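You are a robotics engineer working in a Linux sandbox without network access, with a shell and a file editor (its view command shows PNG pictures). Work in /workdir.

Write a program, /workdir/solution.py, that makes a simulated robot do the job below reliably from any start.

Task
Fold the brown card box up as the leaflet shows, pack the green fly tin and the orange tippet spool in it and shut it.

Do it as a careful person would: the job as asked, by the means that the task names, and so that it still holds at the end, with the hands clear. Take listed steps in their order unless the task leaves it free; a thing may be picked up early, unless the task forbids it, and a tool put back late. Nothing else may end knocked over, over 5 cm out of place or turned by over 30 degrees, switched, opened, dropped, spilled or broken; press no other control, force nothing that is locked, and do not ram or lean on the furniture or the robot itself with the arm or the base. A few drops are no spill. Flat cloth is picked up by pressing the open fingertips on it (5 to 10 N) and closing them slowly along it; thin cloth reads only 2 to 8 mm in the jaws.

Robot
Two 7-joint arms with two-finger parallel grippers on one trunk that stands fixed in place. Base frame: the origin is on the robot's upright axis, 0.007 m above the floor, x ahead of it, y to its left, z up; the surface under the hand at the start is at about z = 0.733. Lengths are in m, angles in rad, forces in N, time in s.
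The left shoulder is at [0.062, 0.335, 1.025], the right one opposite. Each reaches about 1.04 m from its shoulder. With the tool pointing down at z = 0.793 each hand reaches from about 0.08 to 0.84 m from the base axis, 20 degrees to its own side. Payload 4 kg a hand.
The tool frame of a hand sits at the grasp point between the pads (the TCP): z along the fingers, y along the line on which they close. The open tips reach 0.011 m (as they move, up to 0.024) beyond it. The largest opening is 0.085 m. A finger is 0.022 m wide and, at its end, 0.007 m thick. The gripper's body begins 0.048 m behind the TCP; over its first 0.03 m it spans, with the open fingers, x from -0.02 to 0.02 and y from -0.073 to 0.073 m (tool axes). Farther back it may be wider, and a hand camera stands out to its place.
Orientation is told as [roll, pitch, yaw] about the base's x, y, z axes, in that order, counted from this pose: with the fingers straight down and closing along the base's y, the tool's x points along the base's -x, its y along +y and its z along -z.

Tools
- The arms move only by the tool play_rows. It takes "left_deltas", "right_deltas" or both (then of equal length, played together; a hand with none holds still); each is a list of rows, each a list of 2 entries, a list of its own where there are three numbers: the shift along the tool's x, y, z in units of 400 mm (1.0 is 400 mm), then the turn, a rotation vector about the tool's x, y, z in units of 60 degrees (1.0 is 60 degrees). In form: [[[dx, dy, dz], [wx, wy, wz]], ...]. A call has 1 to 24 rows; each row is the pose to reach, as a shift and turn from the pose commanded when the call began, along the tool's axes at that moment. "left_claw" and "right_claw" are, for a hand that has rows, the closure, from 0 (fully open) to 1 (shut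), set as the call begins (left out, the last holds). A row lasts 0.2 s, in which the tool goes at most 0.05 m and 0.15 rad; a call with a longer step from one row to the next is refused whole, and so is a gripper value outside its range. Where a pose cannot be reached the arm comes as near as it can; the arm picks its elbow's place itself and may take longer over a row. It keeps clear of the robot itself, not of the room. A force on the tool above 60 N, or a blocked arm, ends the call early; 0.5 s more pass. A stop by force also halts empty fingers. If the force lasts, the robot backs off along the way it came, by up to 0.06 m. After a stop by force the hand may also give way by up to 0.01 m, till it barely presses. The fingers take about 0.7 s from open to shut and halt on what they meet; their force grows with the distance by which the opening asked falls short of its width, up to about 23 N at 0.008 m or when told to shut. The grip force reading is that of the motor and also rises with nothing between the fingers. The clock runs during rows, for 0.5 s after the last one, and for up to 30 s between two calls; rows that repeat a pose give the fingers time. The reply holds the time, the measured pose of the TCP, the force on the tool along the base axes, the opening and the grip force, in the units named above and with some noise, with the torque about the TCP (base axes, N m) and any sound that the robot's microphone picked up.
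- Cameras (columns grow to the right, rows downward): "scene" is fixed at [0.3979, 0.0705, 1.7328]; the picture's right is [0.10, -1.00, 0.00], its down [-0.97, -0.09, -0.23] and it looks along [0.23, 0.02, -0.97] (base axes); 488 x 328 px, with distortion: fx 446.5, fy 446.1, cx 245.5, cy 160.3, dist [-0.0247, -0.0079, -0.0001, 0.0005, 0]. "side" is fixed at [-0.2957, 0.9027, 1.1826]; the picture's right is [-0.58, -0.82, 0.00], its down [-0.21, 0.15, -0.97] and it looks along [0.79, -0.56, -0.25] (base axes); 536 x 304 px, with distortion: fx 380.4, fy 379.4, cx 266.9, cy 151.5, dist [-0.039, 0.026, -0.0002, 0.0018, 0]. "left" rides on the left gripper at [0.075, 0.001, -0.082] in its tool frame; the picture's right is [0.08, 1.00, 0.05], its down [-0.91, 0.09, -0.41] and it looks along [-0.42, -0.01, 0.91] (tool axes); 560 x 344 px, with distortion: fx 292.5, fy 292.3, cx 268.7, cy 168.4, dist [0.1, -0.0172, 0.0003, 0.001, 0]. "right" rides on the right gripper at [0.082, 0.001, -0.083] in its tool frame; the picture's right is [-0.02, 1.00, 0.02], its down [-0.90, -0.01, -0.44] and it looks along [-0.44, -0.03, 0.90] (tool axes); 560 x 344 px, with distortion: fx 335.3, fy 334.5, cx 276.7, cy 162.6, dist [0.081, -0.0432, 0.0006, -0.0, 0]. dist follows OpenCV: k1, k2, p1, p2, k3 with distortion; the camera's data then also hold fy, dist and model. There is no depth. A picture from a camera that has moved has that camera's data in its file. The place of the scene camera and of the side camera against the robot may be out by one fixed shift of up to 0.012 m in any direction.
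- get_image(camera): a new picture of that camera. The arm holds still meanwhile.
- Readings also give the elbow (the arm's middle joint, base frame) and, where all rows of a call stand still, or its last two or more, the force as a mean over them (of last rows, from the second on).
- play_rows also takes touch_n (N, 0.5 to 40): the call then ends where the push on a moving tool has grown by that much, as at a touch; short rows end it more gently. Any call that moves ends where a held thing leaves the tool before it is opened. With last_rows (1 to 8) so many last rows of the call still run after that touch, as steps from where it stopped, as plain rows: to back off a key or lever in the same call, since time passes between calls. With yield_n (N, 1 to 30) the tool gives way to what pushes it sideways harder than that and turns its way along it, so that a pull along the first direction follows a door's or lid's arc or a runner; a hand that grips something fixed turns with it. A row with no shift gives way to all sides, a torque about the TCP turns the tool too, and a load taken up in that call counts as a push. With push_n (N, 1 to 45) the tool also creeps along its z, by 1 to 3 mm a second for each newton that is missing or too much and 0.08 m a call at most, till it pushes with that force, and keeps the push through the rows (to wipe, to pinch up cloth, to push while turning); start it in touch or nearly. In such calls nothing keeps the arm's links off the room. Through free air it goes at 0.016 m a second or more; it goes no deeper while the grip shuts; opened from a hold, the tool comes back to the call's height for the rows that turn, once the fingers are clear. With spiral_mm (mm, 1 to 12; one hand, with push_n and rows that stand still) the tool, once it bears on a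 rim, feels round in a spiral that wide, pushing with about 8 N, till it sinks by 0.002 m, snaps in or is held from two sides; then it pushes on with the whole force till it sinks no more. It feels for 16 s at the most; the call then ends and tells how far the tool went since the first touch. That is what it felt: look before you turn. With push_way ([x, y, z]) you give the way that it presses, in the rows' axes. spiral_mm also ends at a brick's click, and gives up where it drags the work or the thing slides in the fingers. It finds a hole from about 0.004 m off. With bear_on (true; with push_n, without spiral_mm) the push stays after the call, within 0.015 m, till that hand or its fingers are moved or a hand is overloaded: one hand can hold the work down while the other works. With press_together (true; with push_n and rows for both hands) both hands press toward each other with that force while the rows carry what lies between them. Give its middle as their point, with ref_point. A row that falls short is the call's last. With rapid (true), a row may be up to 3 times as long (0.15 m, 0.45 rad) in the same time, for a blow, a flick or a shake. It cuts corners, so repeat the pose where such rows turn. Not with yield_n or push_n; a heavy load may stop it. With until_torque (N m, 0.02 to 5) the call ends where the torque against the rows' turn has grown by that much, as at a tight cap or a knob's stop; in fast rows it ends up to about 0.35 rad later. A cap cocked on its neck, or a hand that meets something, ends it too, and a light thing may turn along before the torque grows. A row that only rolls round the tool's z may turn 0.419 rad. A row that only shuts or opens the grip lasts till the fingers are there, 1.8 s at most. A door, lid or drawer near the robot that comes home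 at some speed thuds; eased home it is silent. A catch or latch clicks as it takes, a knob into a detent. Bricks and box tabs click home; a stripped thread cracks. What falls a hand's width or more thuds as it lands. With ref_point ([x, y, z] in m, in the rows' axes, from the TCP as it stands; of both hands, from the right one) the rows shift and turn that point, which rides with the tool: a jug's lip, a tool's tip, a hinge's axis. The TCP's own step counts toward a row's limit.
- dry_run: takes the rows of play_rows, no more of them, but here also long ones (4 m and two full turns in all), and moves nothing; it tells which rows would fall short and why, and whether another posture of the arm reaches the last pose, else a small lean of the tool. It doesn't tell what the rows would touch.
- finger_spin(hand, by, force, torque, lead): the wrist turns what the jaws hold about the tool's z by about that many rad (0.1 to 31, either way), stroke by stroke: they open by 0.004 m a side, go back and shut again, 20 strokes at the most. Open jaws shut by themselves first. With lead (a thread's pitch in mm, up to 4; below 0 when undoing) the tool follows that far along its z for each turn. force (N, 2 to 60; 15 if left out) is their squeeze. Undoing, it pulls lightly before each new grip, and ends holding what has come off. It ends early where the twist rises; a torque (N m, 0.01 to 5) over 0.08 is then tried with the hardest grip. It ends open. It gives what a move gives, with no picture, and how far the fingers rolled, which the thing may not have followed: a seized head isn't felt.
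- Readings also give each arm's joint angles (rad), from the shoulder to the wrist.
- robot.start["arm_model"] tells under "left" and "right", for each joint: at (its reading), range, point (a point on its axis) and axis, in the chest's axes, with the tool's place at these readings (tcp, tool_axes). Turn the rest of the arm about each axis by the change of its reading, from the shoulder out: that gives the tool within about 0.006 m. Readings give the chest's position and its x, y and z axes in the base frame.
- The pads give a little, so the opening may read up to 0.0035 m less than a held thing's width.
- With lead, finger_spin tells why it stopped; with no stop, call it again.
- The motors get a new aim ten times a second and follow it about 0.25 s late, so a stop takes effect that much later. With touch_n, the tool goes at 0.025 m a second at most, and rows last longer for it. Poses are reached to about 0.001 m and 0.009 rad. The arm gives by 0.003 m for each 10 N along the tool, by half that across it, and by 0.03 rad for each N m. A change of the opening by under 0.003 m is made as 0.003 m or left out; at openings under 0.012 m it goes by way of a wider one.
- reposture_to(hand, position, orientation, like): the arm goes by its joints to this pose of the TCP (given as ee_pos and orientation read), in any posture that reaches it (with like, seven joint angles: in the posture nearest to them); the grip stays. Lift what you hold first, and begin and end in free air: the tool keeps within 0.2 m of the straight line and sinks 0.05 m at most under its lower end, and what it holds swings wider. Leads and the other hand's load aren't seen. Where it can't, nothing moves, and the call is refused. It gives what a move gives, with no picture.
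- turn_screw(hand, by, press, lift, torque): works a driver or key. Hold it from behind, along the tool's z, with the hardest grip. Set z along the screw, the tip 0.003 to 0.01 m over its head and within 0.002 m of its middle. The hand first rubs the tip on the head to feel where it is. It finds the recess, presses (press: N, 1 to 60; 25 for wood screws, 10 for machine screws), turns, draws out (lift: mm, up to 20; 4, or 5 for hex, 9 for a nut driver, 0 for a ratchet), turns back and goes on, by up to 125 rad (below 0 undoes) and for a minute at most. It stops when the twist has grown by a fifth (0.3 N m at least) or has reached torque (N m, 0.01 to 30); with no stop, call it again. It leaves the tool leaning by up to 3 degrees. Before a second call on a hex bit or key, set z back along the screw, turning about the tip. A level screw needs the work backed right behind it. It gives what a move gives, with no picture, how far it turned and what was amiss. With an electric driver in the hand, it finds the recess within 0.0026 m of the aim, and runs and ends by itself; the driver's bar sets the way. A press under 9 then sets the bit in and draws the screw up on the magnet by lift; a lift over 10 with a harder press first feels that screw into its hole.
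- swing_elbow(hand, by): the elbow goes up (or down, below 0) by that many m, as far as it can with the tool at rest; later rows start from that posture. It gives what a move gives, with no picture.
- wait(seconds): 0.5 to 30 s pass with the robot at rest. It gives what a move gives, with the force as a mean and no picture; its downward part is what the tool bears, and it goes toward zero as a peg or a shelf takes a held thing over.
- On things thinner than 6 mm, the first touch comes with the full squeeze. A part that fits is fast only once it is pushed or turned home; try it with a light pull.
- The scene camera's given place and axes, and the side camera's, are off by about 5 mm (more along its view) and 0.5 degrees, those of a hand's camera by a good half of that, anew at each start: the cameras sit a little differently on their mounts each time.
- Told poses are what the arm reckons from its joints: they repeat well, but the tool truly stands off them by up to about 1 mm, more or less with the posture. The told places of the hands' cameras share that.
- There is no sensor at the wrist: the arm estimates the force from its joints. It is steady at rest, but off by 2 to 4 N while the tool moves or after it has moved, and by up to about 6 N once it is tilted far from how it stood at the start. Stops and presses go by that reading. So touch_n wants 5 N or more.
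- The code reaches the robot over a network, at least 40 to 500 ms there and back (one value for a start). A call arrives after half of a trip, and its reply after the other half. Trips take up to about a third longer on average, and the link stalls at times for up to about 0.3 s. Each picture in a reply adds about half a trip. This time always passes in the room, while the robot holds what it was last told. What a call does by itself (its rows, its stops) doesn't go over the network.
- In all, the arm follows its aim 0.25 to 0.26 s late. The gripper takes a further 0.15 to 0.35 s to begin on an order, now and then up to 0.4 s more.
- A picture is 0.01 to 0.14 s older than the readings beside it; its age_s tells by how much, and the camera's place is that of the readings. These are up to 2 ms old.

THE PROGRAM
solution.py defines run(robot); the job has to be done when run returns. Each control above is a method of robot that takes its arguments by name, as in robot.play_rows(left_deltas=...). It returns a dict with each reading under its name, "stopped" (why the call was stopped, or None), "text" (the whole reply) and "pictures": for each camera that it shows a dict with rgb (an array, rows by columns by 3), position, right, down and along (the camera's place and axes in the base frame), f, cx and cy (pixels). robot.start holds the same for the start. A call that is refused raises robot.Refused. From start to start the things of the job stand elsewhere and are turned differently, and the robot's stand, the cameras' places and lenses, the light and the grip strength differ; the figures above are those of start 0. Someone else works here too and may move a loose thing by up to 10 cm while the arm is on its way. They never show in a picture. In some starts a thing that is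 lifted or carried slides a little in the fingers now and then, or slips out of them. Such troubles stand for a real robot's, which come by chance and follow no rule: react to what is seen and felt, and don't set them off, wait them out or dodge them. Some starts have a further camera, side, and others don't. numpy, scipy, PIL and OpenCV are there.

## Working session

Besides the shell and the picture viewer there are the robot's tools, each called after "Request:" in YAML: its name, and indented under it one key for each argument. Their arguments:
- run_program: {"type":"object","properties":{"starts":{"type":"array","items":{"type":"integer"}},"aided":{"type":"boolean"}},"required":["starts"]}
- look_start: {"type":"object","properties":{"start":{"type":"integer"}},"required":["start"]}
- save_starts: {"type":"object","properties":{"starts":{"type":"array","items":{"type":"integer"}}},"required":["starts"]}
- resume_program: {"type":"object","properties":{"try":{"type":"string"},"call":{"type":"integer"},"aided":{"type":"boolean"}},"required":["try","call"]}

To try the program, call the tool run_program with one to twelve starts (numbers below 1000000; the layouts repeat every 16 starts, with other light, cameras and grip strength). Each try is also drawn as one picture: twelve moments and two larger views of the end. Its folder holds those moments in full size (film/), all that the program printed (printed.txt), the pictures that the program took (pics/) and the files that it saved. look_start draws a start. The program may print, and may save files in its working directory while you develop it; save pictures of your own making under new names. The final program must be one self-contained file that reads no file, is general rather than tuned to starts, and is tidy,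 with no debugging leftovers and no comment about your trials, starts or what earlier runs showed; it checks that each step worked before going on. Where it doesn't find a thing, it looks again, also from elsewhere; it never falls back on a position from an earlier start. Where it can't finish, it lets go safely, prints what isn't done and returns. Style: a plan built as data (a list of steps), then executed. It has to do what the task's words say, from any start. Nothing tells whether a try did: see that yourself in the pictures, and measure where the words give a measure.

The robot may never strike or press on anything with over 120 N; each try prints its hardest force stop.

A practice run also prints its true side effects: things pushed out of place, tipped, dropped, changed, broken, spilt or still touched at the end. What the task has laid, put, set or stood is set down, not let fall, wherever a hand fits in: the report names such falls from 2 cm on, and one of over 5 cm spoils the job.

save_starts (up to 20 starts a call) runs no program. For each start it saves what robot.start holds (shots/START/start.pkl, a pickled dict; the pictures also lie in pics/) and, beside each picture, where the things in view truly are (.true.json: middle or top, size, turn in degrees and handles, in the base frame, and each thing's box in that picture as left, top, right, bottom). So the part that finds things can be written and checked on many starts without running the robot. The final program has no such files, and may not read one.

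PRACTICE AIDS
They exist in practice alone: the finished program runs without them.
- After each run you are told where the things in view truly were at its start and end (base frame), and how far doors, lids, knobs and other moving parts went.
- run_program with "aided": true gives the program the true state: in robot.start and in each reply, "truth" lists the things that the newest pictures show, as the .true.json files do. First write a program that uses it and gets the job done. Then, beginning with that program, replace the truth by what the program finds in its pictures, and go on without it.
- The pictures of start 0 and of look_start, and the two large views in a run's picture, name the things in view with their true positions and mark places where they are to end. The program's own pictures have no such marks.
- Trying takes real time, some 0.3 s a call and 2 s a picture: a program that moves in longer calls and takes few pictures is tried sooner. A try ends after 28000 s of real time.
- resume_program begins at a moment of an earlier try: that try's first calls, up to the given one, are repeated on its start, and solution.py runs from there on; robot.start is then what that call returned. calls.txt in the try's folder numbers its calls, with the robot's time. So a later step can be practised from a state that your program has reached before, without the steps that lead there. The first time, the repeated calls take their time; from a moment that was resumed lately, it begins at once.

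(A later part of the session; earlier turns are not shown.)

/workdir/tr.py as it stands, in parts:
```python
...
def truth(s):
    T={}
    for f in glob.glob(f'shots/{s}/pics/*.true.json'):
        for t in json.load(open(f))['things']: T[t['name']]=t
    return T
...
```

```bash
cd /workdir && cat B L && for f in src/*.py e1.py; do echo "=== $f"; cat $f; done
```

```text
#!/bin/bash
cd /workdir; cat src/a_geom.py src/b_arms.py src/c_frame.py src/dev.py src/m_mech.py e1.py > solution.py; python3 -m py_compile solution.py
#!/bin/bash
cat $(ls -d /workdir/runs/* | tail -1)/log.txt | cut -c1-${1:-250}
=== src/a_geom.py
import numpy as np
import cv2
from scipy.spatial.transform import Rotation

UP = np.array([0.0, 0.0, 1.0])
FINGERS_DOWN = np.diag([-1.0, 1.0, -1.0])


def vec(*values):
    return np.array(values, float)


def unit(v):
    return np.asarray(v, float) / np.linalg.norm(v)


def cos(degrees):
    return np.cos(np.radians(degrees))


def sin(degrees):
    return np.sin(np.radians(degrees))


def rotation(vector):
    return cv2.Rodrigues(np.asarray(vector, float))[0]


def rotation_vector(matrix):
    return Rotation.from_matrix(matrix).as_rotvec()


def axes_from(z, x):
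    """Right-handed axes with the given z and with x as near as can be to the given one."""
    z = unit(z)
    x = unit(x - z * (x @ z))
    return np.column_stack([x, np.cross(z, x), z])


class ArmModel:
    """Forward and inverse kinematics of one arm in the base frame."""

    def __init__(self, start, hand):
        model = start["arm_model"][hand]
        chest, axes = np.array(start["chest position"]), np.array(start["chest axes"])
        self.at = np.array(model["at"])
        self.low, self.high = np.array(model["range"]).T
        self.points = chest + np.array(model["point"]) @ axes
        self.axes = np.array([unit(a) for a in model["axis"]]) @ axes
        self.tcp = chest + np.array(model["tcp"]) @ axes
        self.tool = (np.array(model["tool_axes"]) @ axes).T

    def forward(self, joints):
        """Tool position and axes, and the joints' points and axes."""
        turn, shift, points, axes = np.eye(3), np.zeros(3), [], []
        for point, axis, angle in zip(self.points, self.axes, joints - self.at):
            points.append(turn @ point + shift)
            axes.append(turn @ axis)
            turn = turn @ rotation(axis * angle)
            shift = points[-1] - turn @ point
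        return turn @ self.tcp + shift, turn @ self.tool, np.array(points), np.array(axes)

    def inverse(self, pose, seed, upright=0.0):
        """Joints near the seed for a pose, and the miss; `upright` draws the elbow over the arm."""
        joints = np.array(seed, float)
        for _ in range(60):
            position, tool, points, axes = self.forward(joints)
            error = np.r_[pose[0] - position, 0.3 * rotation_vector(pose[1] @ tool.T)]
            jacobian = np.vstack([np.cross(axes, position - points).T, 0.3 * axes.T])
            inverse = jacobian.T @ np.linalg.inv(jacobian @ jacobian.T + 1e-4 * np.eye(6))
            wish = -upright * joints * [0, 0, 1, 0, 0, 0, 0]
            step = inverse @ (error - jacobian @ wish) + wish
            joints = np.clip(joints + step / max(1.0, np.abs(step).max() / 0.4), self.low, self.high)
            if np.abs(step).max() < 1e-3:
                break
        return joints, np.linalg.norm(error)

    def margin(self, joints):
        return min((joints - self.low).min(), (self.high - joints).min())

    def posture(self, pose):
        """The elbow-up joints for a pose."""
        seeds = [vec(0, 0.7, 0, 1.4, 0, 1.0, roll) for roll in (0.0, -2.0, 2.0)]
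        found = [self.inverse(pose, seed, upright=1.0) for seed in seeds]
        return min(found, key=lambda f: 100 * f[1] - self.margin(f[0]))[0]
=== src/b_arms.py


class GiveUp(Exception):
    """The job cannot go on."""


def tip_reach(opening):
    """How far the fingertips reach beyond the TCP at this opening (mm)."""
    return np.sqrt(57.5 ** 2 - (opening / 2 - 5.7) ** 2) - 33.0


def between(a, b, step, turn=0.14):
    """Evenly spaced poses from a (left out) to b."""
    swing = rotation_vector(a[1].T @ b[1])
    count = int(np.ceil(max(1, np.linalg.norm(b[0] - a[0]) / step, np.linalg.norm(swing) / turn)))
    return [(a[0] + (b[0] - a[0]) * k / count, a[1] @ rotation(swing * k / count))
            for k in range(1, count + 1)]


class Arms:
    """Moves the hands through absolute poses of the base frame and keeps the latest readings."""

    def __init__(self, robot):
        self.robot = robot
        self.reading = robot.start
        self.model = {hand: ArmModel(robot.start, hand) for hand in ("left", "right")}
        self.aim = {hand: self.pose(hand) for hand in self.model}
        self.opening = {hand: self.width(hand) for hand in self.model}
        self.sounds = []

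    def pose(self, hand):
        turn = Rotation.from_euler("xyz", self.reading[hand + "_orientation"]).as_matrix()
        return np.array(self.reading[hand + "_ee_pos"]), turn @ FINGERS_DOWN

    def joints(self, hand):
        return np.array(self.reading[hand + "_joint angles"])

    def width(self, hand):
        return 1000 * self.reading[hand + "_gripper_width"]

    def force(self, hand):
        return np.array(self.reading.get(hand + "_mean force", self.reading[hand + "_contact_force"]))

    def take(self, reply):
        self.reading = reply
        self.sounds += [line for line in reply["text"].split("\n") if "click" in line]
        dev_reply(self, reply)

    def play(self, rows, openings=None, **options):
        """Plays the rows of one or both hands; tells whether they all ran as asked."""
        count = max(map(len, rows.values()))
        rows = {hand: poses + poses[-1:] * (count - len(poses)) for hand, poses in rows.items()}
        for first in range(0, count, 24):
            call = dict(options)
            for hand, poses in rows.items():
                origin, axes = self.aim[hand]
                call[hand + "_deltas"] = [
                    [(axes.T @ (position - origin) / 0.4).tolist(),
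                     (rotation_vector(axes.T @ tool) / (np.pi / 3)).tolist()]
                    for position, tool in poses[first:first + 24]]
                if first == 0 and hand in (openings or {}):
                    call[hand + "_claw"] = float(np.clip(1 - openings[hand] / 85, 0, 1))
                    self.opening[hand] = openings[hand]
            self.take(self.robot.play_rows(**call))
            short = [hand for hand in rows if hand + " hand out of reach" in self.reading["text"]]
            for hand, poses in rows.items():
                lost = self.reading["stopped"] or short
                self.aim[hand] = self.pose(hand) if lost else poses[first:first + 24][-1]
            if self.reading["stopped"] or short:
                return False
        return True

    def rows(self, hand, poses, speed):
        """Rows through the poses at this speed (mm/s)."""
        rows = [self.aim[hand]]
        for pose in poses:
            rows += between(rows[-1], pose, min(0.048, speed * 0.0002))
        return rows[1:]

    def grip(self, hand, opening):
        self.play({hand: [self.aim[hand]]}, {hand: opening})

    def wait(self, seconds):
        self.take(self.robot.wait(seconds=seconds))

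    def reposture(self, hand, pose):
        """Goes to the pose by the joints, into the elbow-up posture."""
        orientation = Rotation.from_matrix(pose[1] @ FINGERS_DOWN).as_euler("xyz")
        self.take(self.robot.reposture_to(hand=hand, position=pose[0].tolist(), orientation=orientation.tolist(),
                                          like=self.model[hand].posture(pose).tolist()))
        self.aim[hand] = self.pose(hand) if self.reading["stopped"] else pose
=== src/c_frame.py


class Frame:
    """The box's frame in mm: origin under the floor's middle, y to the lid, x to the robot's side."""

    def __init__(self, origin, heading):
        self.origin, self.heading = np.array(origin, float), heading
        y = vec(np.cos(heading), np.sin(heading), 0)
        x = np.cross(y, UP)
        self.axes = np.column_stack([x if x[0] < 0 else -x, y, UP])

    def place(self, points):
        return self.origin + np.asarray(points, float) @ self.axes.T / 1000

    def local(self, points):
        return (points - self.origin) @ self.axes * 1000
=== src/dev.py


import pickle, time
SHORT={'right side':'RS','left side':'LS','right front ear':'RFE','left front ear':'LFE','right back ear':'RBE','left back ear':'LBE','front wall':'FW','wall top':'WT','inner wall':'IW','back wall':'BW','lid':'LID','lid flap':'FL','right lid wing':'RW','left lid wing':'LW'}
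class DEV: f=open('log.txt','w'); job=None; n=0; prev={}; every=False; t0=time.time()
def things(r):
    T=r.get('truth') or []
    return {t['name']:t for t in (T.get('things',[]) if isinstance(T,dict) else T)}
def true_angles(r): return {SHORT[k[15:]]:t['now'] for k,t in things(r).items() if 'now' in t and k[15:] in SHORT}
def say(*a): print(*a,file=DEV.f,flush=True)
def fmt(v,n=0): return '['+' '.join(f'{x:.{n}f}' for x in v)+']'
def log(tag):
    j=DEV.job;r=j.arms.reading;A=true_angles(r);T=things(r)
    ch=' '.join(f'{k}={v:.0f}' for k,v in sorted(A.items()) if abs(v-DEV.prev.get(k,0))>0.7)
    for k,v in A.items():
        if abs(v-DEV.prev.get(k,0))>0.7: DEV.prev[k]=v
    s=''
    if getattr(j,'frame',None) is not None:
        for role in 'FB':
            h=j.hand[role]; s+=f' {role}{fmt(j.tip(role),1)}f{fmt(j.frame.axes.T@j.arms.force(h))}'+(f'w{j.arms.width(h):.0f}' if j.arms.width(h)>1 else '')
        b=T.get('brown card box')
        if b: s+=f" box{fmt(j.frame.local(np.array(b['centre'])))}{b['yaw']:.0f}"+(f" tilt{b['tilt']}" if b['tilt'] else '')
    say(f"#{DEV.n} {r.get('clock',0):.0f}s {tag}:{s} {ch}",(r['stopped'] or '')[:70],*[l[:150] for l in r['text'].split('\n') if not l.startswith(('left_','right_','chest','clock','stopped')) and 'joints allow' not in l])
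def dev_reply(arms,r):
    DEV.n+=1
    odd=[l for l in r['text'].split('\n') if not l.startswith(('left_','right_','chest','clock')) and 'joints allow' not in l]
    if DEV.job and (DEV.every or odd): log('.')
PIV={'BW':(0,64),'FW':(0,-64),'RS':(91.5,0),'LS':(-91.5,0)}
def true_frame(r,z=None):
    T=things(r);b=T['brown card box'];A=true_angles(r)
    P=[((0,0),b['centre'])]
    for k,t in T.items():
        s=SHORT.get(k[15:])
        if s in PIV: P.append((PIV[s],t['pivot']))
        if s=='FL' and abs(A.get('BW',9))<3 and abs(A.get('LID',9))<3: P.append(((0,237),t['pivot']))
        if s=='LID' and 'BW' in A: P.append(((0,64+55.2*cos(A['BW'])),t['pivot']))
    a=np.array([p[0] for p in P]).view()/1e3;c=np.array([p[1][:2] for p in P])
    a=a[:,0]+1j*a[:,1];c=c[:,0]+1j*c[:,1]
    yaw=np.angle(((c-c.mean())*(a-a.mean()).conj()).sum()+0.003*np.exp(1j*np.radians(b['yaw'])))
    o=(c-a*np.exp(1j*yaw)).mean()
    return Frame(vec(o.real,o.imag,b['centre'][2]-0.0015 if z is None else z),yaw+np.pi/2)
=== src/m_mech.py


OWN_END = {"F": -1, "B": 1}


def leaning(role, lean, sideways=0.0):
    """A hand that closes across the box, its body and camera toward its own end."""
    end = OWN_END[role]
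    return axes_from(vec(-np.tan(np.radians(sideways)), -end * np.tan(np.radians(lean)), -1), vec(0, end, 0))


def lengthwise(role, lean, sideways=0.0):
    """A hand that closes along the box, leaning toward its own end, its camera away from the robot."""
    return axes_from(leaning(role, lean, sideways)[:, 2], vec(-1, 0, 0))


def corner(attitude, way, opening=0.0):
    """From the middle of the fingertips to their outermost corner or edge along `way`."""
    x, y = attitude[:, 0], attitude[:, 1]
    return 11 * x * np.sign(round(x @ way, 3)) + (opening / 2 + 7.5) * y * np.sign(round(y @ way, 3))


class Job:
    def __init__(self, robot):
        self.robot = robot
        self.arms = Arms(robot)
        DEV.job = self
        self.frame = true_frame(robot.start)
        self.hand = {"F": "left", "B": "right"} if self.frame.axes[1, 1] < 0 else {"F": "right", "B": "left"}

    def sense(self):
        self.frame = true_frame(self.arms.reading, self.frame.origin[2])

    def pose(self, role, tip, attitude, opening=None):
        opening = self.arms.opening[self.hand[role]] if opening is None else opening
        tool = axes_from(self.frame.axes @ attitude[:, 2], self.frame.axes @ attitude[:, 0])
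        return self.frame.place(tip) - tool[:, 2] * tip_reach(opening) / 1000, tool

    def stance(self, role, pose):
        reach = tip_reach(self.arms.opening[self.hand[role]]) / 1000
        tool = self.frame.axes.T @ pose[1]
        return self.frame.local(pose[0] + pose[1][:, 2] * reach), axes_from(tool[:, 2], tool[:, 0])

    def tip(self, role):
        return self.stance(role, self.arms.pose(self.hand[role]))[0]

    def aimed(self, role):
        return self.stance(role, self.arms.aim[self.hand[role]])

    def rows(self, role, legs):
        """Rows along legs of (fingertip place, attitude, speed)."""
        rows = [self.arms.aim[self.hand[role]]]
        for tip, attitude, speed in legs:
            rows += between(rows[-1], self.pose(role, tip, attitude), min(0.048, speed * 0.0002))
        return rows[1:]

    def go(self, role, legs, opening=None, **options):
        hand = self.hand[role]
        if opening is not None:
            self.arms.opening[hand] = opening
        return self.arms.play({hand: self.rows(role, legs)}, None if opening is None else {hand: opening}, **options)

    def over(self, role, tip, attitude, height=95):
        """Legs up, across and down to a place."""
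        here, now = self.aimed(role)
        up = [(vec(*here[:2], height), now, 200)] if here[2] < height - 5 else []
        return up + [(vec(*tip[:2], max(height, tip[2])), attitude, 240), (tip, attitude, 160)]

    def hold(self, role, spot, lean=25, sideways=0, height=95):
        attitude = leaning(role, lean, sideways)
        tip = vec(*spot, 3) - corner(attitude, -UP)
        self.go(role, self.over(role, tip + 8 * UP, attitude, height) + [(tip - 11 * UP, attitude, 25)])
        log('hold')

    def hook(self, role, hinge, out, length, attitude, upto=55, bite=13.0):
        """Lifts a flat panel by pressing a fingertip on its edge and carrying it round the crease."""
        edge = corner(attitude, -UP - 0.05 * out)
        start = hinge + out * (length + 7) - edge
        self.go(role, self.over(role, start + 8 * UP, attitude) + [(start - 3 * UP, attitude, 20)])
        floor = self.tip(role)[2] - start[2] - 0.7
        log('floor %.1f' % floor)
        legs = [(hinge + out * (length - bite) - edge + floor * UP, attitude, 25)]
        for angle in range(5, upto + 1, 5):
            press = np.interp(angle, [0, 25, 55], [bite, bite, 0.6 * bite])
            legs.append((hinge + out * (length - press) * cos(angle) - edge
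                         + UP * (floor + (length - 0.3 * press) * sin(angle)), attitude, 40))
        self.go(role, legs[:1]); log('bite')
        self.go(role, legs[1:5]); log('hook20')
        self.go(role, legs[5:])
        log('hooked')

    def bend(self, role, hinge, out, length, attitude, angle, dwell=6):
        """Gets under a raised panel, pushes it past upright and holds it while the crease sets."""
        edge = corner(attitude, -UP - 0.05 * out)
        here = self.aimed(role)[0]
        start = hinge + out * (length + 14) - edge
        legs = [(vec(*start[:2], here[2] + 3), attitude, 120), (start + 3 * UP, attitude, 120)]
        for a in range(20, 90, 10):
            legs.append((hinge + out * (length * cos(a) + 1) + UP * (length * sin(a) - 14) - edge, attitude, 70))
        radius = length - 14
        for a in np.linspace(90, angle, int((angle - 90) / 12) + 2):
            legs.append((hinge + out * (radius * cos(a) + 1.5 * sin(a)) + UP * (1.5 + radius * sin(a) - 1.5 * cos(a)) - edge, attitude, 70))
        self.go(role, legs[:2]); log('under')
        self.go(role, legs[2:6]); log('50')
        self.go(role, legs[6:]); log('bent')
        self.arms.wait(dwell)
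        self.go(role, [(tip, att, 150) for tip, att, _ in legs[:8:-2]] + [(hinge + out * 22 + UP * (length + 12) - edge, attitude, 150)])
        log('released')

    def panel(self, role, hinge, out, length, attitude, angle):
        self.sense()
        self.hook(role, vec(*hinge, 0), vec(*out, 0), length, attitude)
        self.sense()
        self.bend(role, vec(*hinge, 0), vec(*out, 0), length, attitude, angle)

    def ear(self, role, side, wall, angle=150, dwell=4):
        self.sense()
        end = OWN_END[role]
        attitude = leaning(role, 15)
        foot = vec(side * 91.5, end * 60.6, 1.5)
        rise, inward = vec(side * cos(wall), 0, sin(wall)), vec(-side * sin(wall), 0, cos(wall))
        legs = []
        for a in np.linspace(0, angle, 14):
            along = vec(0, end, 0) * cos(a) + inward * sin(a)
            push = inward * cos(a) - vec(0, end, 0) * sin(a)
            z = np.interp(a, [40, 100], [38, 24])
            spot = foot + along * 40
            spot = spot + rise * (z - spot[2]) / rise[2]
            legs.append((spot - unit(push * [1, 1, 0]) * 14, attitude, 70))
        self.go(role, self.over(role, legs[0][0] + vec(side * 14, 0, 0), attitude, 85) + legs[:5]); log('e46')
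        self.go(role, legs[5:9]); log('e92')
        self.go(role, legs[9:]); log('ear bent')
        self.arms.wait(dwell)
        self.go(role, [(legs[k][0], attitude, 150) for k in (11, 9, 7)] + [(vec(*legs[6][0][:2], 85), attitude, 200)])
        log('ear released')
=== e1.py
def run(robot):
    j=Job(robot)
    for r in 'FB':
        j.arms.opening[j.hand[r]]=0
        j.arms.reposture(j.hand[r],j.pose(r,vec(0,50+OWN_END[r]*330,200),leaning(r,20)));log('rep')
    j.arms.play({h:[j.arms.aim[h]] for h in j.arms.aim},{h:0 for h in j.arms.aim})
    robot.get_image(camera='scene')
    j.hold('F',(0,-5))
    j.panel('B',(91.5,8),(1,0),55.3,leaning('B',18),132)
    j.panel('B',(-91.5,8),(-1,0),55.3,leaning('B',18),132)
    j.hold('F',(0,-45),height=20)
    j.ear('B',-1,77);j.ear('B',1,77)
```

View /workdir/start0/pics/000_scene.png

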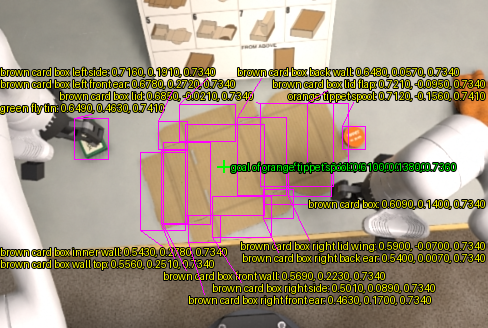

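```bash
cd /workdir && ls runs v && ./L 220 | grep -v "stops so far" | tail -40; ls runs/013_start10 runs/013_start10/film; cat mont.py cam.py tr.py
```

```text
runs:
002_start1
003_start0
004_start0
005_start0
006_start0
007_start0
008_start0
009_start0
010_start0
011_start0
013_start10

v:
a.png
all.png
b.png
s0.png
#1 12s rep: F[0.2 -279.7 200.0]f[1 -2 -0]w85 B[-19.7 222.1 286.4]f[-0 -0 -0]w85 box[-0 0 1]176  
#2 24s rep: F[0.2 -279.7 200.1]f[0 -2 0]w85 B[0.2 379.9 199.4]f[-1 1 0]w85 box[-0 0 1]176  
#4 29s hold: F[0.2 4.9 6.9]f[6 -4 22] B[0.6 379.8 199.8]f[-1 1 -1] box[-0 0 1]176  
#5 33s floor -1.9: F[0.9 5.0 6.9]f[6 -4 22] B[161.8 -2.4 2.2]f[-1 2 2] box[0 0 1]176  
#6 34s bite: F[-2.3 5.1 7.1]f[3 -3 19] B[148.5 -2.3 2.0]f[8 2 4] box[-4 -0 1]176  
#7 36s hook20: F[-3.2 5.4 6.9]f[1 -3 18] B[145.0 -1.6 16.5]f[5 0 -3] box[-5 1 1]176 RS=15 
#8 38s hooked: F[-3.1 5.4 6.9]f[1 -3 18] B[126.1 -2.4 45.0]f[0 2 -2] box[-5 1 1]176 RS=6 
#9 39s under: F[1.9 4.7 6.9]f[1 -3 18] B[168.3 -2.5 6.5]f[-1 0 0] box[0 0 1]176  
#10 41s 50: F[1.9 4.7 6.9]f[1 -3 18] B[135.1 -2.6 32.1]f[-2 2 -0] box[0 0 1]176  
#11 43s bent: F[1.9 4.7 6.9]f[1 -3 19] B[72.9 -1.9 36.3]f[-0 1 -1] box[0 0 1]176  
#13 51s released: F[1.9 4.8 6.9]f[1 -3 18] B[121.4 -2.2 70.7]f[-1 2 -2] box[0 0 1]176  
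runs/013_start10:
calls.txt
film
film.png
log.txt
pics
printed.txt
solution.py

runs/013_start10/film:
00_0s.png
01_12s.png
02_26s.png
03_33s.png
04_39s.png
05_50s.png
06_63s.png
07_74s.png
08_80s.png
09_88s.png
10_100s.png
11_102s.png
import sys,cv2,numpy as np,os
# usage: mont.py out cols scale rot files...
out,cols,sc,rot=sys.argv[1],int(sys.argv[2]),float(sys.argv[3]),int(sys.argv[4])
ims=[]
for f in sys.argv[5:]:
    im=cv2.imread(f)
    if rot: im=im[::-1,::-1].copy()
    im=cv2.resize(im,None,fx=sc,fy=sc,interpolation=cv2.INTER_CUBIC if sc>1 else cv2.INTER_AREA)
    cv2.putText(im,os.path.basename(f)[:-4],(4,14),0,0.45,(0,0,255),1)
    ims.append(im)
H=max(i.shape[0] for i in ims);W=max(i.shape[1] for i in ims)
rows=(len(ims)+cols-1)//cols
o=np.zeros((H*rows,W*cols,3),np.uint8)
for k,i in enumerate(ims): o[k//cols*H:k//cols*H+i.shape[0],k%cols*W:k%cols*W+i.shape[1]]=i
cv2.imwrite(out,o)
import numpy as np,cv2
def project(p,X):
    X=np.asarray(X,float)-p['position']
    z=X@p['along'];x=X@p['right']/z;y=X@p['down']/z
    k1,k2,p1,p2,k3=p.get('dist',[0]*5)
    r2=x*x+y*y;d=1+k1*r2+k2*r2*r2+k3*r2**3
    u=x*d+2*p1*x*y+p2*(r2+2*x*x);v=y*d+p1*(r2+2*y*y)+2*p2*x*y
    uv=np.stack([u*p['f']+p['cx'],v*p.get('fy',p['f'])+p['cy']],-1)
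    uv[(z<=0)|(r2>2)]=-1e4
    return uv
import json,pickle,glob,numpy as np
def truth(s):
    T={}
    for f in glob.glob(f'shots/{s}/pics/*.true.json'):
        for t in json.load(open(f))['things']: T[t['name']]=t
    return T
if __name__=='__main__':
  for s in range(16):
    T=truth(s); d=pickle.load(open(f'shots/{s}/start.pkl','rb'))
    b=T['brown card box']
    print(s,b['centre'],b['size'],b['yaw'],b['foot_top_z'],T['brown card box inside']['size'],[ (T[k]['centre'],T[k]['size'],T[k]['yaw'],T[k]['tilt']) for k in ('green fly tin','orange tippet spool') if k in T])
    print('    ',d['left_ee_pos'],d['right_ee_pos'],d['chest position'],d['pictures']['scene']['position'],d['pictures']['scene']['f'],d['pictures']['left']['f'],d['pictures']['right']['f'],[k for k in T if 'brown' not in k])
  for s in (0,1,2,6):
    T=truth(s);b=T['brown card box']
    c=np.array(b['centre'][:2]);ax=np.array(T['brown card box front wall']['pivot'][:2])-np.array(T['brown card box lid flap']['pivot'][:2]);ax/=np.linalg.norm(ax)
    R=np.array([[ax[1],-ax[0]],ax])*-1
    print(s,np.degrees(np.arctan2(R[0,1],R[0,0])))
    for k,t in sorted(T.items()):
        if 'pivot' in t:
            f=lambda p:np.round(R@(np.array(p[:2])-c)*1000,1)
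            print('  ',k[15:],'c',f(t['centre']),'p',f(t['pivot']),'h',[f(h) for h in t.get('handles',[])],t['now'],t['shut_open'])
```

```bash
cd /workdir && cat runs/009_start0/log.txt | cut -c1-220 | head -70; python3 -c "
import pickle
s=pickle.load(open('shots/10/start.pkl','rb'))
print(s.keys()); print(s['text'][:1500])"
```

```text
press l[-21.1 -3.3 5.7] F[7 -5 32] r[355.0 373.8 193.4] F[-1 1 0]   ([-1 0 1] -155.0 0)
x158 l[-21.4 -2.9 5.7] F[6 -5 31] r[158.2 0.2 -0.9] F[0 0 3]   ([-1 1 1] -155.0 0)
x147 l[-25.6 -1.6 5.9] F[1 -1 28] r[152.6 -0.3 -0.6] F[13 2 8]   ([-5 2 1] -155.0 0)
counter l[-23.6 -2.4 5.9] F[-12 4 21] r[152.5 -0.4 -0.6] F[13 2 8]   ([-5 2 1] -155.0 0)
a5 l[-23.2 -2.4 5.8] F[-11 4 22] r[152.5 -0.3 -0.6] F[10 1 1]   ([-5 2 1] -155.0 0)
a10 l[-23.2 -2.4 5.8] F[-11 4 22] r[152.3 -0.4 3.0] F[11 1 -3]  RS=3.6 ([-5 2 1] -155.0 0)
a15 l[-23.2 -2.4 5.8] F[-11 4 22] r[151.5 -0.7 7.6] F[12 2 -2]  RS=8.6 ([-5 2 1] -155.0 0)
a20 l[-23.1 -2.5 5.8] F[-11 4 22] r[151.1 -0.4 11.1] F[12 0 -3]  RS=12.2 ([-5 2 1] -155.0 0)
a25 l[-23.1 -2.5 5.8] F[-11 4 22] r[149.8 -0.3 15.9] F[14 2 -2]  RS=17.2 ([-5 2 1] -155.0 0)
a30 l[-23.1 -2.5 5.8] F[-11 4 22] r[148.0 -0.7 21.3] F[13 0 -1]  RS=23.1 ([-5 2 1] -155.0 0)
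a35 l[-23.2 -2.6 5.8] F[-11 4 22] r[146.1 -0.5 25.3] F[14 0 2]  RS=28.0 ([-5 2 1] -155.0 0)
a40 l[-23.2 -2.6 5.8] F[-11 4 21] r[143.2 -0.6 30.5] F[13 1 3]  RS=34.2 ([-5 2 1] -155.0 0)
a45 l[-23.1 -2.6 5.8] F[-11 4 21] r[139.9 -0.2 35.1] F[15 2 4]  RS=40.3 ([-5 2 1] -155.0 0)
uncounter l[-25.2 -1.9 5.8] F[2 -3 27] r[137.6 -0.5 34.8] F[9 2 4]  RS=39.2 ([-7 2 1] -155.0 0)
off l[-25.2 -1.9 5.8] F[2 -3 27] r[159.7 0.8 39.2] F[-1 -1 0]  RS=16.8 ([-8 2 1] -155.0 0)
x160 l[-25.2 -1.9 5.8] F[2 -3 27] r[159.6 0.4 29.6] F[-1 1 0]  RS=16.8 ([-8 2 1] -155.0 0)
x125 l[-25.3 -1.9 5.8] F[2 -3 27] r[125.0 0.7 30.1] F[1 0 -1]  RS=16.8 ([-8 2 1] -155.0 0)
x150 l[-25.3 -1.9 5.8] F[2 -3 27] r[149.6 -0.3 29.5] F[-1 1 -1]  RS=16.8 ([-8 2 1] -155.0 0)
x104 l[-25.3 -1.8 5.8] F[2 -3 27] r[104.7 -0.8 29.2] F[0 1 -1]  RS=16.8 ([-8 2 1] -155.0 0)
x140 l[-25.3 -1.8 5.8] F[2 -3 27] r[139.7 -0.1 29.4] F[-1 0 -1]  RS=16.8 ([-8 2 1] -155.0 0)
x95 l[-25.3 -1.8 5.8] F[2 -3 27] r[94.8 1.1 30.2] F[1 1 -1]  RS=16.8 ([-8 2 1] -155.0 0)
x140 l[-25.3 -1.8 5.8] F[2 -3 27] r[139.1 0.9 30.3] F[-1 0 0]  RS=16.8 ([-8 2 1] -155.0 0)
x88 l[-25.3 -1.8 5.8] F[2 -2 27] r[87.9 0.4 29.7] F[-1 0 -2]  RS=16.8 ([-8 2 1] -155.0 0)
x140 l[-25.3 -1.8 5.8] F[2 -3 27] r[138.9 1.0 29.7] F[-1 0 0]  RS=16.8 ([-8 2 1] -155.0 0)
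x80 l[-25.3 -1.7 5.8] F[2 -2 27] r[79.8 1.1 29.6] F[-1 1 -1]  RS=16.7 ([-8 2 1] -155.0 0)
x140 l[-25.4 -1.6 5.8] F[2 -2 27] r[139.6 0.8 30.9] F[-3 -1 -1]  RS=16.7 ([-8 2 1] -155.0 0)
x70 l[-25.4 -1.6 5.8] F[2 -2 27] r[70.0 0.4 30.0] F[0 -1 -1]  RS=16.7 ([-8 2 1] -155.0 0)
x140 l[-25.4 -1.6 5.8] F[2 -2 27] r[139.2 1.2 30.3] F[-1 0 -2]  RS=16.7 ([-8 2 1] -155.0 0)
w5 l[-25.5 -1.5 5.8] F[2 -2 27] r[139.4 0.9 30.1] F[-1 0 -1]  RS=16.7 ([-8 2 1] -155.0 0)
w10 l[-25.6 -1.4 5.8] F[2 -2 27] r[139.4 0.9 30.1] F[-1 0 -1]  RS=16.7 ([-8 2 1] -155.0 0)
dict_keys(['stopped', 'text', 'clock', 'left_ee_pos', 'left_orientation', 'left_contact_force', 'left_moment', 'left_gripper_width', 'left_grasp_force', 'left_joint angles', 'left_elbow', 'right_ee_pos', 'right_orientation', 'right_contact_force', 'right_moment', 'right_gripper_width', 'right_grasp_force', 'right_joint angles', 'right_elbow', 'chest position', 'chest axes', 'pictures', 'arm_model'])
clock: 0.0
left_ee_pos: [0.5012, 0.2842, 1.0658]
left_orientation: [0.002, 0.0, -0.002]
left_contact_force: [0.0, 0.0, 0.0]
left_moment: [0.0, 0.0, 0.0]
left_gripper_width: 0.0853
left_grasp_force: 0.1
left_joint angles: [-0.278, 0.377, -0.565, 1.389, 0.201, 1.433, 2.859]
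left_elbow: [0.204, 0.378, 1.417]
right_ee_pos: [0.5226, -0.1489, 1.0309]
right_orientation: [-0.002, 0.002, -0.002]
right_contact_force: [0.0, 0.0, 0.0]
right_moment: [0.0, 0.0, 0.0]
right_gripper_width: 0.0853
right_grasp_force: 0.1
right_joint angles: [-0.007, 0.55, -0.665, 1.281, 0.332, 1.422, 2.506]
right_elbow: [0.2759, -0.338, 1.386]
chest position: [0.0001, -0.0, 1.0247]
chest axes: [[1.0, -0.0002, 0.0], [0.0002, 1.0, 0.0], [0.0, 0.0, 1.0]]
```

```bash
cd /workdir && ls runs/003_start0/pics runs/004_start0/pics runs/002_start1/pics; python3 - <<'E'
import tr
T=tr.truth(10)
for k,t in T.items(): print(k,{a:b for a,b in t.items() if a not in('name','box')})
E
```

```text
runs/002_start1/pics:
000_left.json
000_left.png
000_right.json
000_right.png
000_scene.json
000_scene.png
000_side.json
000_side.png

runs/003_start0/pics:
000_left.json
000_left.png
000_right.json
000_right.png
000_scene.json
000_scene.png
000_side.json
000_side.png
003_right.json
003_right.png
006_right.json
006_right.png
008_right.json
008_right.png
011_right.json
011_right.png
013_right.json
013_right.png
015_right.json
015_right.png
017_right.json
017_right.png
021_right.json
021_right.png
024_right.json
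024_right.png
026_right.json
026_right.png
028_right.json
028_right.png
029_side.json
029_side.png
030_scene.json
030_scene.png
031_left.json
031_left.png

runs/004_start0/pics:
000_left.json
000_left.png
000_right.json
000_right.png
000_scene.json
000_scene.png
000_side.json
000_side.png
003_right.json
003_right.png
006_right.json
006_right.png
008_right.json
008_right.png
010_right.json
010_right.png
014_left.json
014_left.png
017_left.json
017_left.png
022_right.json
022_right.png
025_right.json
025_right.png
027_right.json
027_right.png
029_right.json
029_right.png
032_right.json
032_right.png
034_right.json
034_right.png
036_right.json
036_right.png
039_right.json
039_right.png
041_right.json
041_right.png
043_right.json
043_right.png
046_right.json
046_right.png
048_right.json
048_right.png
brown card box {'centre': [0.519, 0.074, 0.735], 'size': [0.183, 0.128, 0.003], 'yaw': 176.0, 'tilt': 0, 'foot_top_z': [0.733, 0.736]}
green fly tin {'centre': [0.593, 0.405, 0.741], 'size': [0.079, 0.049, 0.016], 'yaw': -45.0, 'tilt': 0, 'foot_top_z': [0.733, 0.749]}
brown card box inside {'top': [0.519, 0.072, 0.736], 'size': [0.156, 0.091], 'yaw': 176.0}
orange tippet spool {'centre': [0.659, -0.314, 0.741], 'size': [0.054, 0.054, 0.016], 'yaw': -74.0, 'tilt': 0, 'foot_top_z': [0.733, 0.75]}
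brown card box lid flap {'centre': [0.5, -0.185, 0.735], 'handles': [[0.499, -0.201, 0.735]], 'moves': 'turns', 'axis': [-1.0, 0.07, 0.0], 'pivot': [0.502, -0.162, 0.735], 'now': -0.0, 'shut_open': [90.0, 0.0]}
brown card box lid {'centre': [0.506, -0.104, 0.735], 'moves': 'turns', 'axis': [-1.0, 0.07, 0.0], 'pivot': [0.51, -0.045, 0.735], 'now': -0.0, 'shut_open': [90.0, 0.0]}
brown card box left lid wing {'centre': [0.613, -0.114, 0.735], 'handles': [[0.631, -0.129, 0.735]], 'moves': 'turns', 'axis': [-0.07, -1.0, 0.0], 'pivot': [0.593, -0.11, 0.735], 'now': 0.0, 'shut_open': [90.0, 0.0]}
brown card box back wall {'centre': [0.512, -0.017, 0.735], 'moves': 'turns', 'axis': [-1.0, 0.07, 0.0], 'pivot': [0.514, 0.01, 0.735], 'now': -0.0, 'shut_open': [90.0, 0.0]}
brown card box right lid wing {'centre': [0.399, -0.099, 0.735], 'handles': [[0.379, -0.111, 0.735]], 'moves': 'turns', 'axis': [0.07, 1.0, 0.0], 'pivot': [0.419, -0.098, 0.735], 'now': 0.0, 'shut_open': [90.0, 0.0]}
brown card box inner wall {'centre': [0.53, 0.227, 0.735], 'handles': [[0.531, 0.246, 0.735]], 'moves': 'turns', 'axis': [1.0, -0.07, 0.0], 'pivot': [0.528, 0.2, 0.735], 'now': -0.0, 'shut_open': [90.0, 0.0]}
brown card box left back ear {'centre': [0.631, -0.024, 0.735], 'handles': [[0.619, -0.046, 0.735]], 'moves': 'turns', 'axis': [-1.0, 0.07, 0.0], 'pivot': [0.634, 0.005, 0.735], 'now': 0.0, 'shut_open': [90.0, 0.0]}
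brown card box wall top {'centre': [0.528, 0.197, 0.735], 'moves': 'turns', 'axis': [1.0, -0.07, 0.0], 'pivot': [0.527, 0.193, 0.735], 'now': -0.0, 'shut_open': [90.0, 0.0]}
brown card box front wall {'centre': [0.525, 0.166, 0.735], 'moves': 'turns', 'axis': [1.0, -0.07, 0.0], 'pivot': [0.523, 0.138, 0.735], 'now': -0.0, 'shut_open': [90.0, 0.0]}
brown card box right back ear {'centre': [0.394, -0.007, 0.735], 'handles': [[0.396, -0.03, 0.735]], 'moves': 'turns', 'axis': [-1.0, 0.07, 0.0], 'pivot': [0.395, 0.022, 0.735], 'now': 0.0, 'shut_open': [90.0, 0.0]}
brown card box right front ear {'centre': [0.407, 0.173, 0.735], 'handles': [[0.412, 0.195, 0.735]], 'moves': 'turns', 'axis': [1.0, -0.07, 0.0], 'pivot': [0.404, 0.143, 0.735], 'now': -0.0, 'shut_open': [90.0, 0.0]}
brown card box left front ear {'centre': [0.644, 0.156, 0.735], 'handles': [[0.635, 0.179, 0.735]], 'moves': 'turns', 'axis': [1.0, -0.07, 0.0], 'pivot': [0.643, 0.126, 0.735], 'now': -0.0, 'shut_open': [90.0, 0.0]}
```

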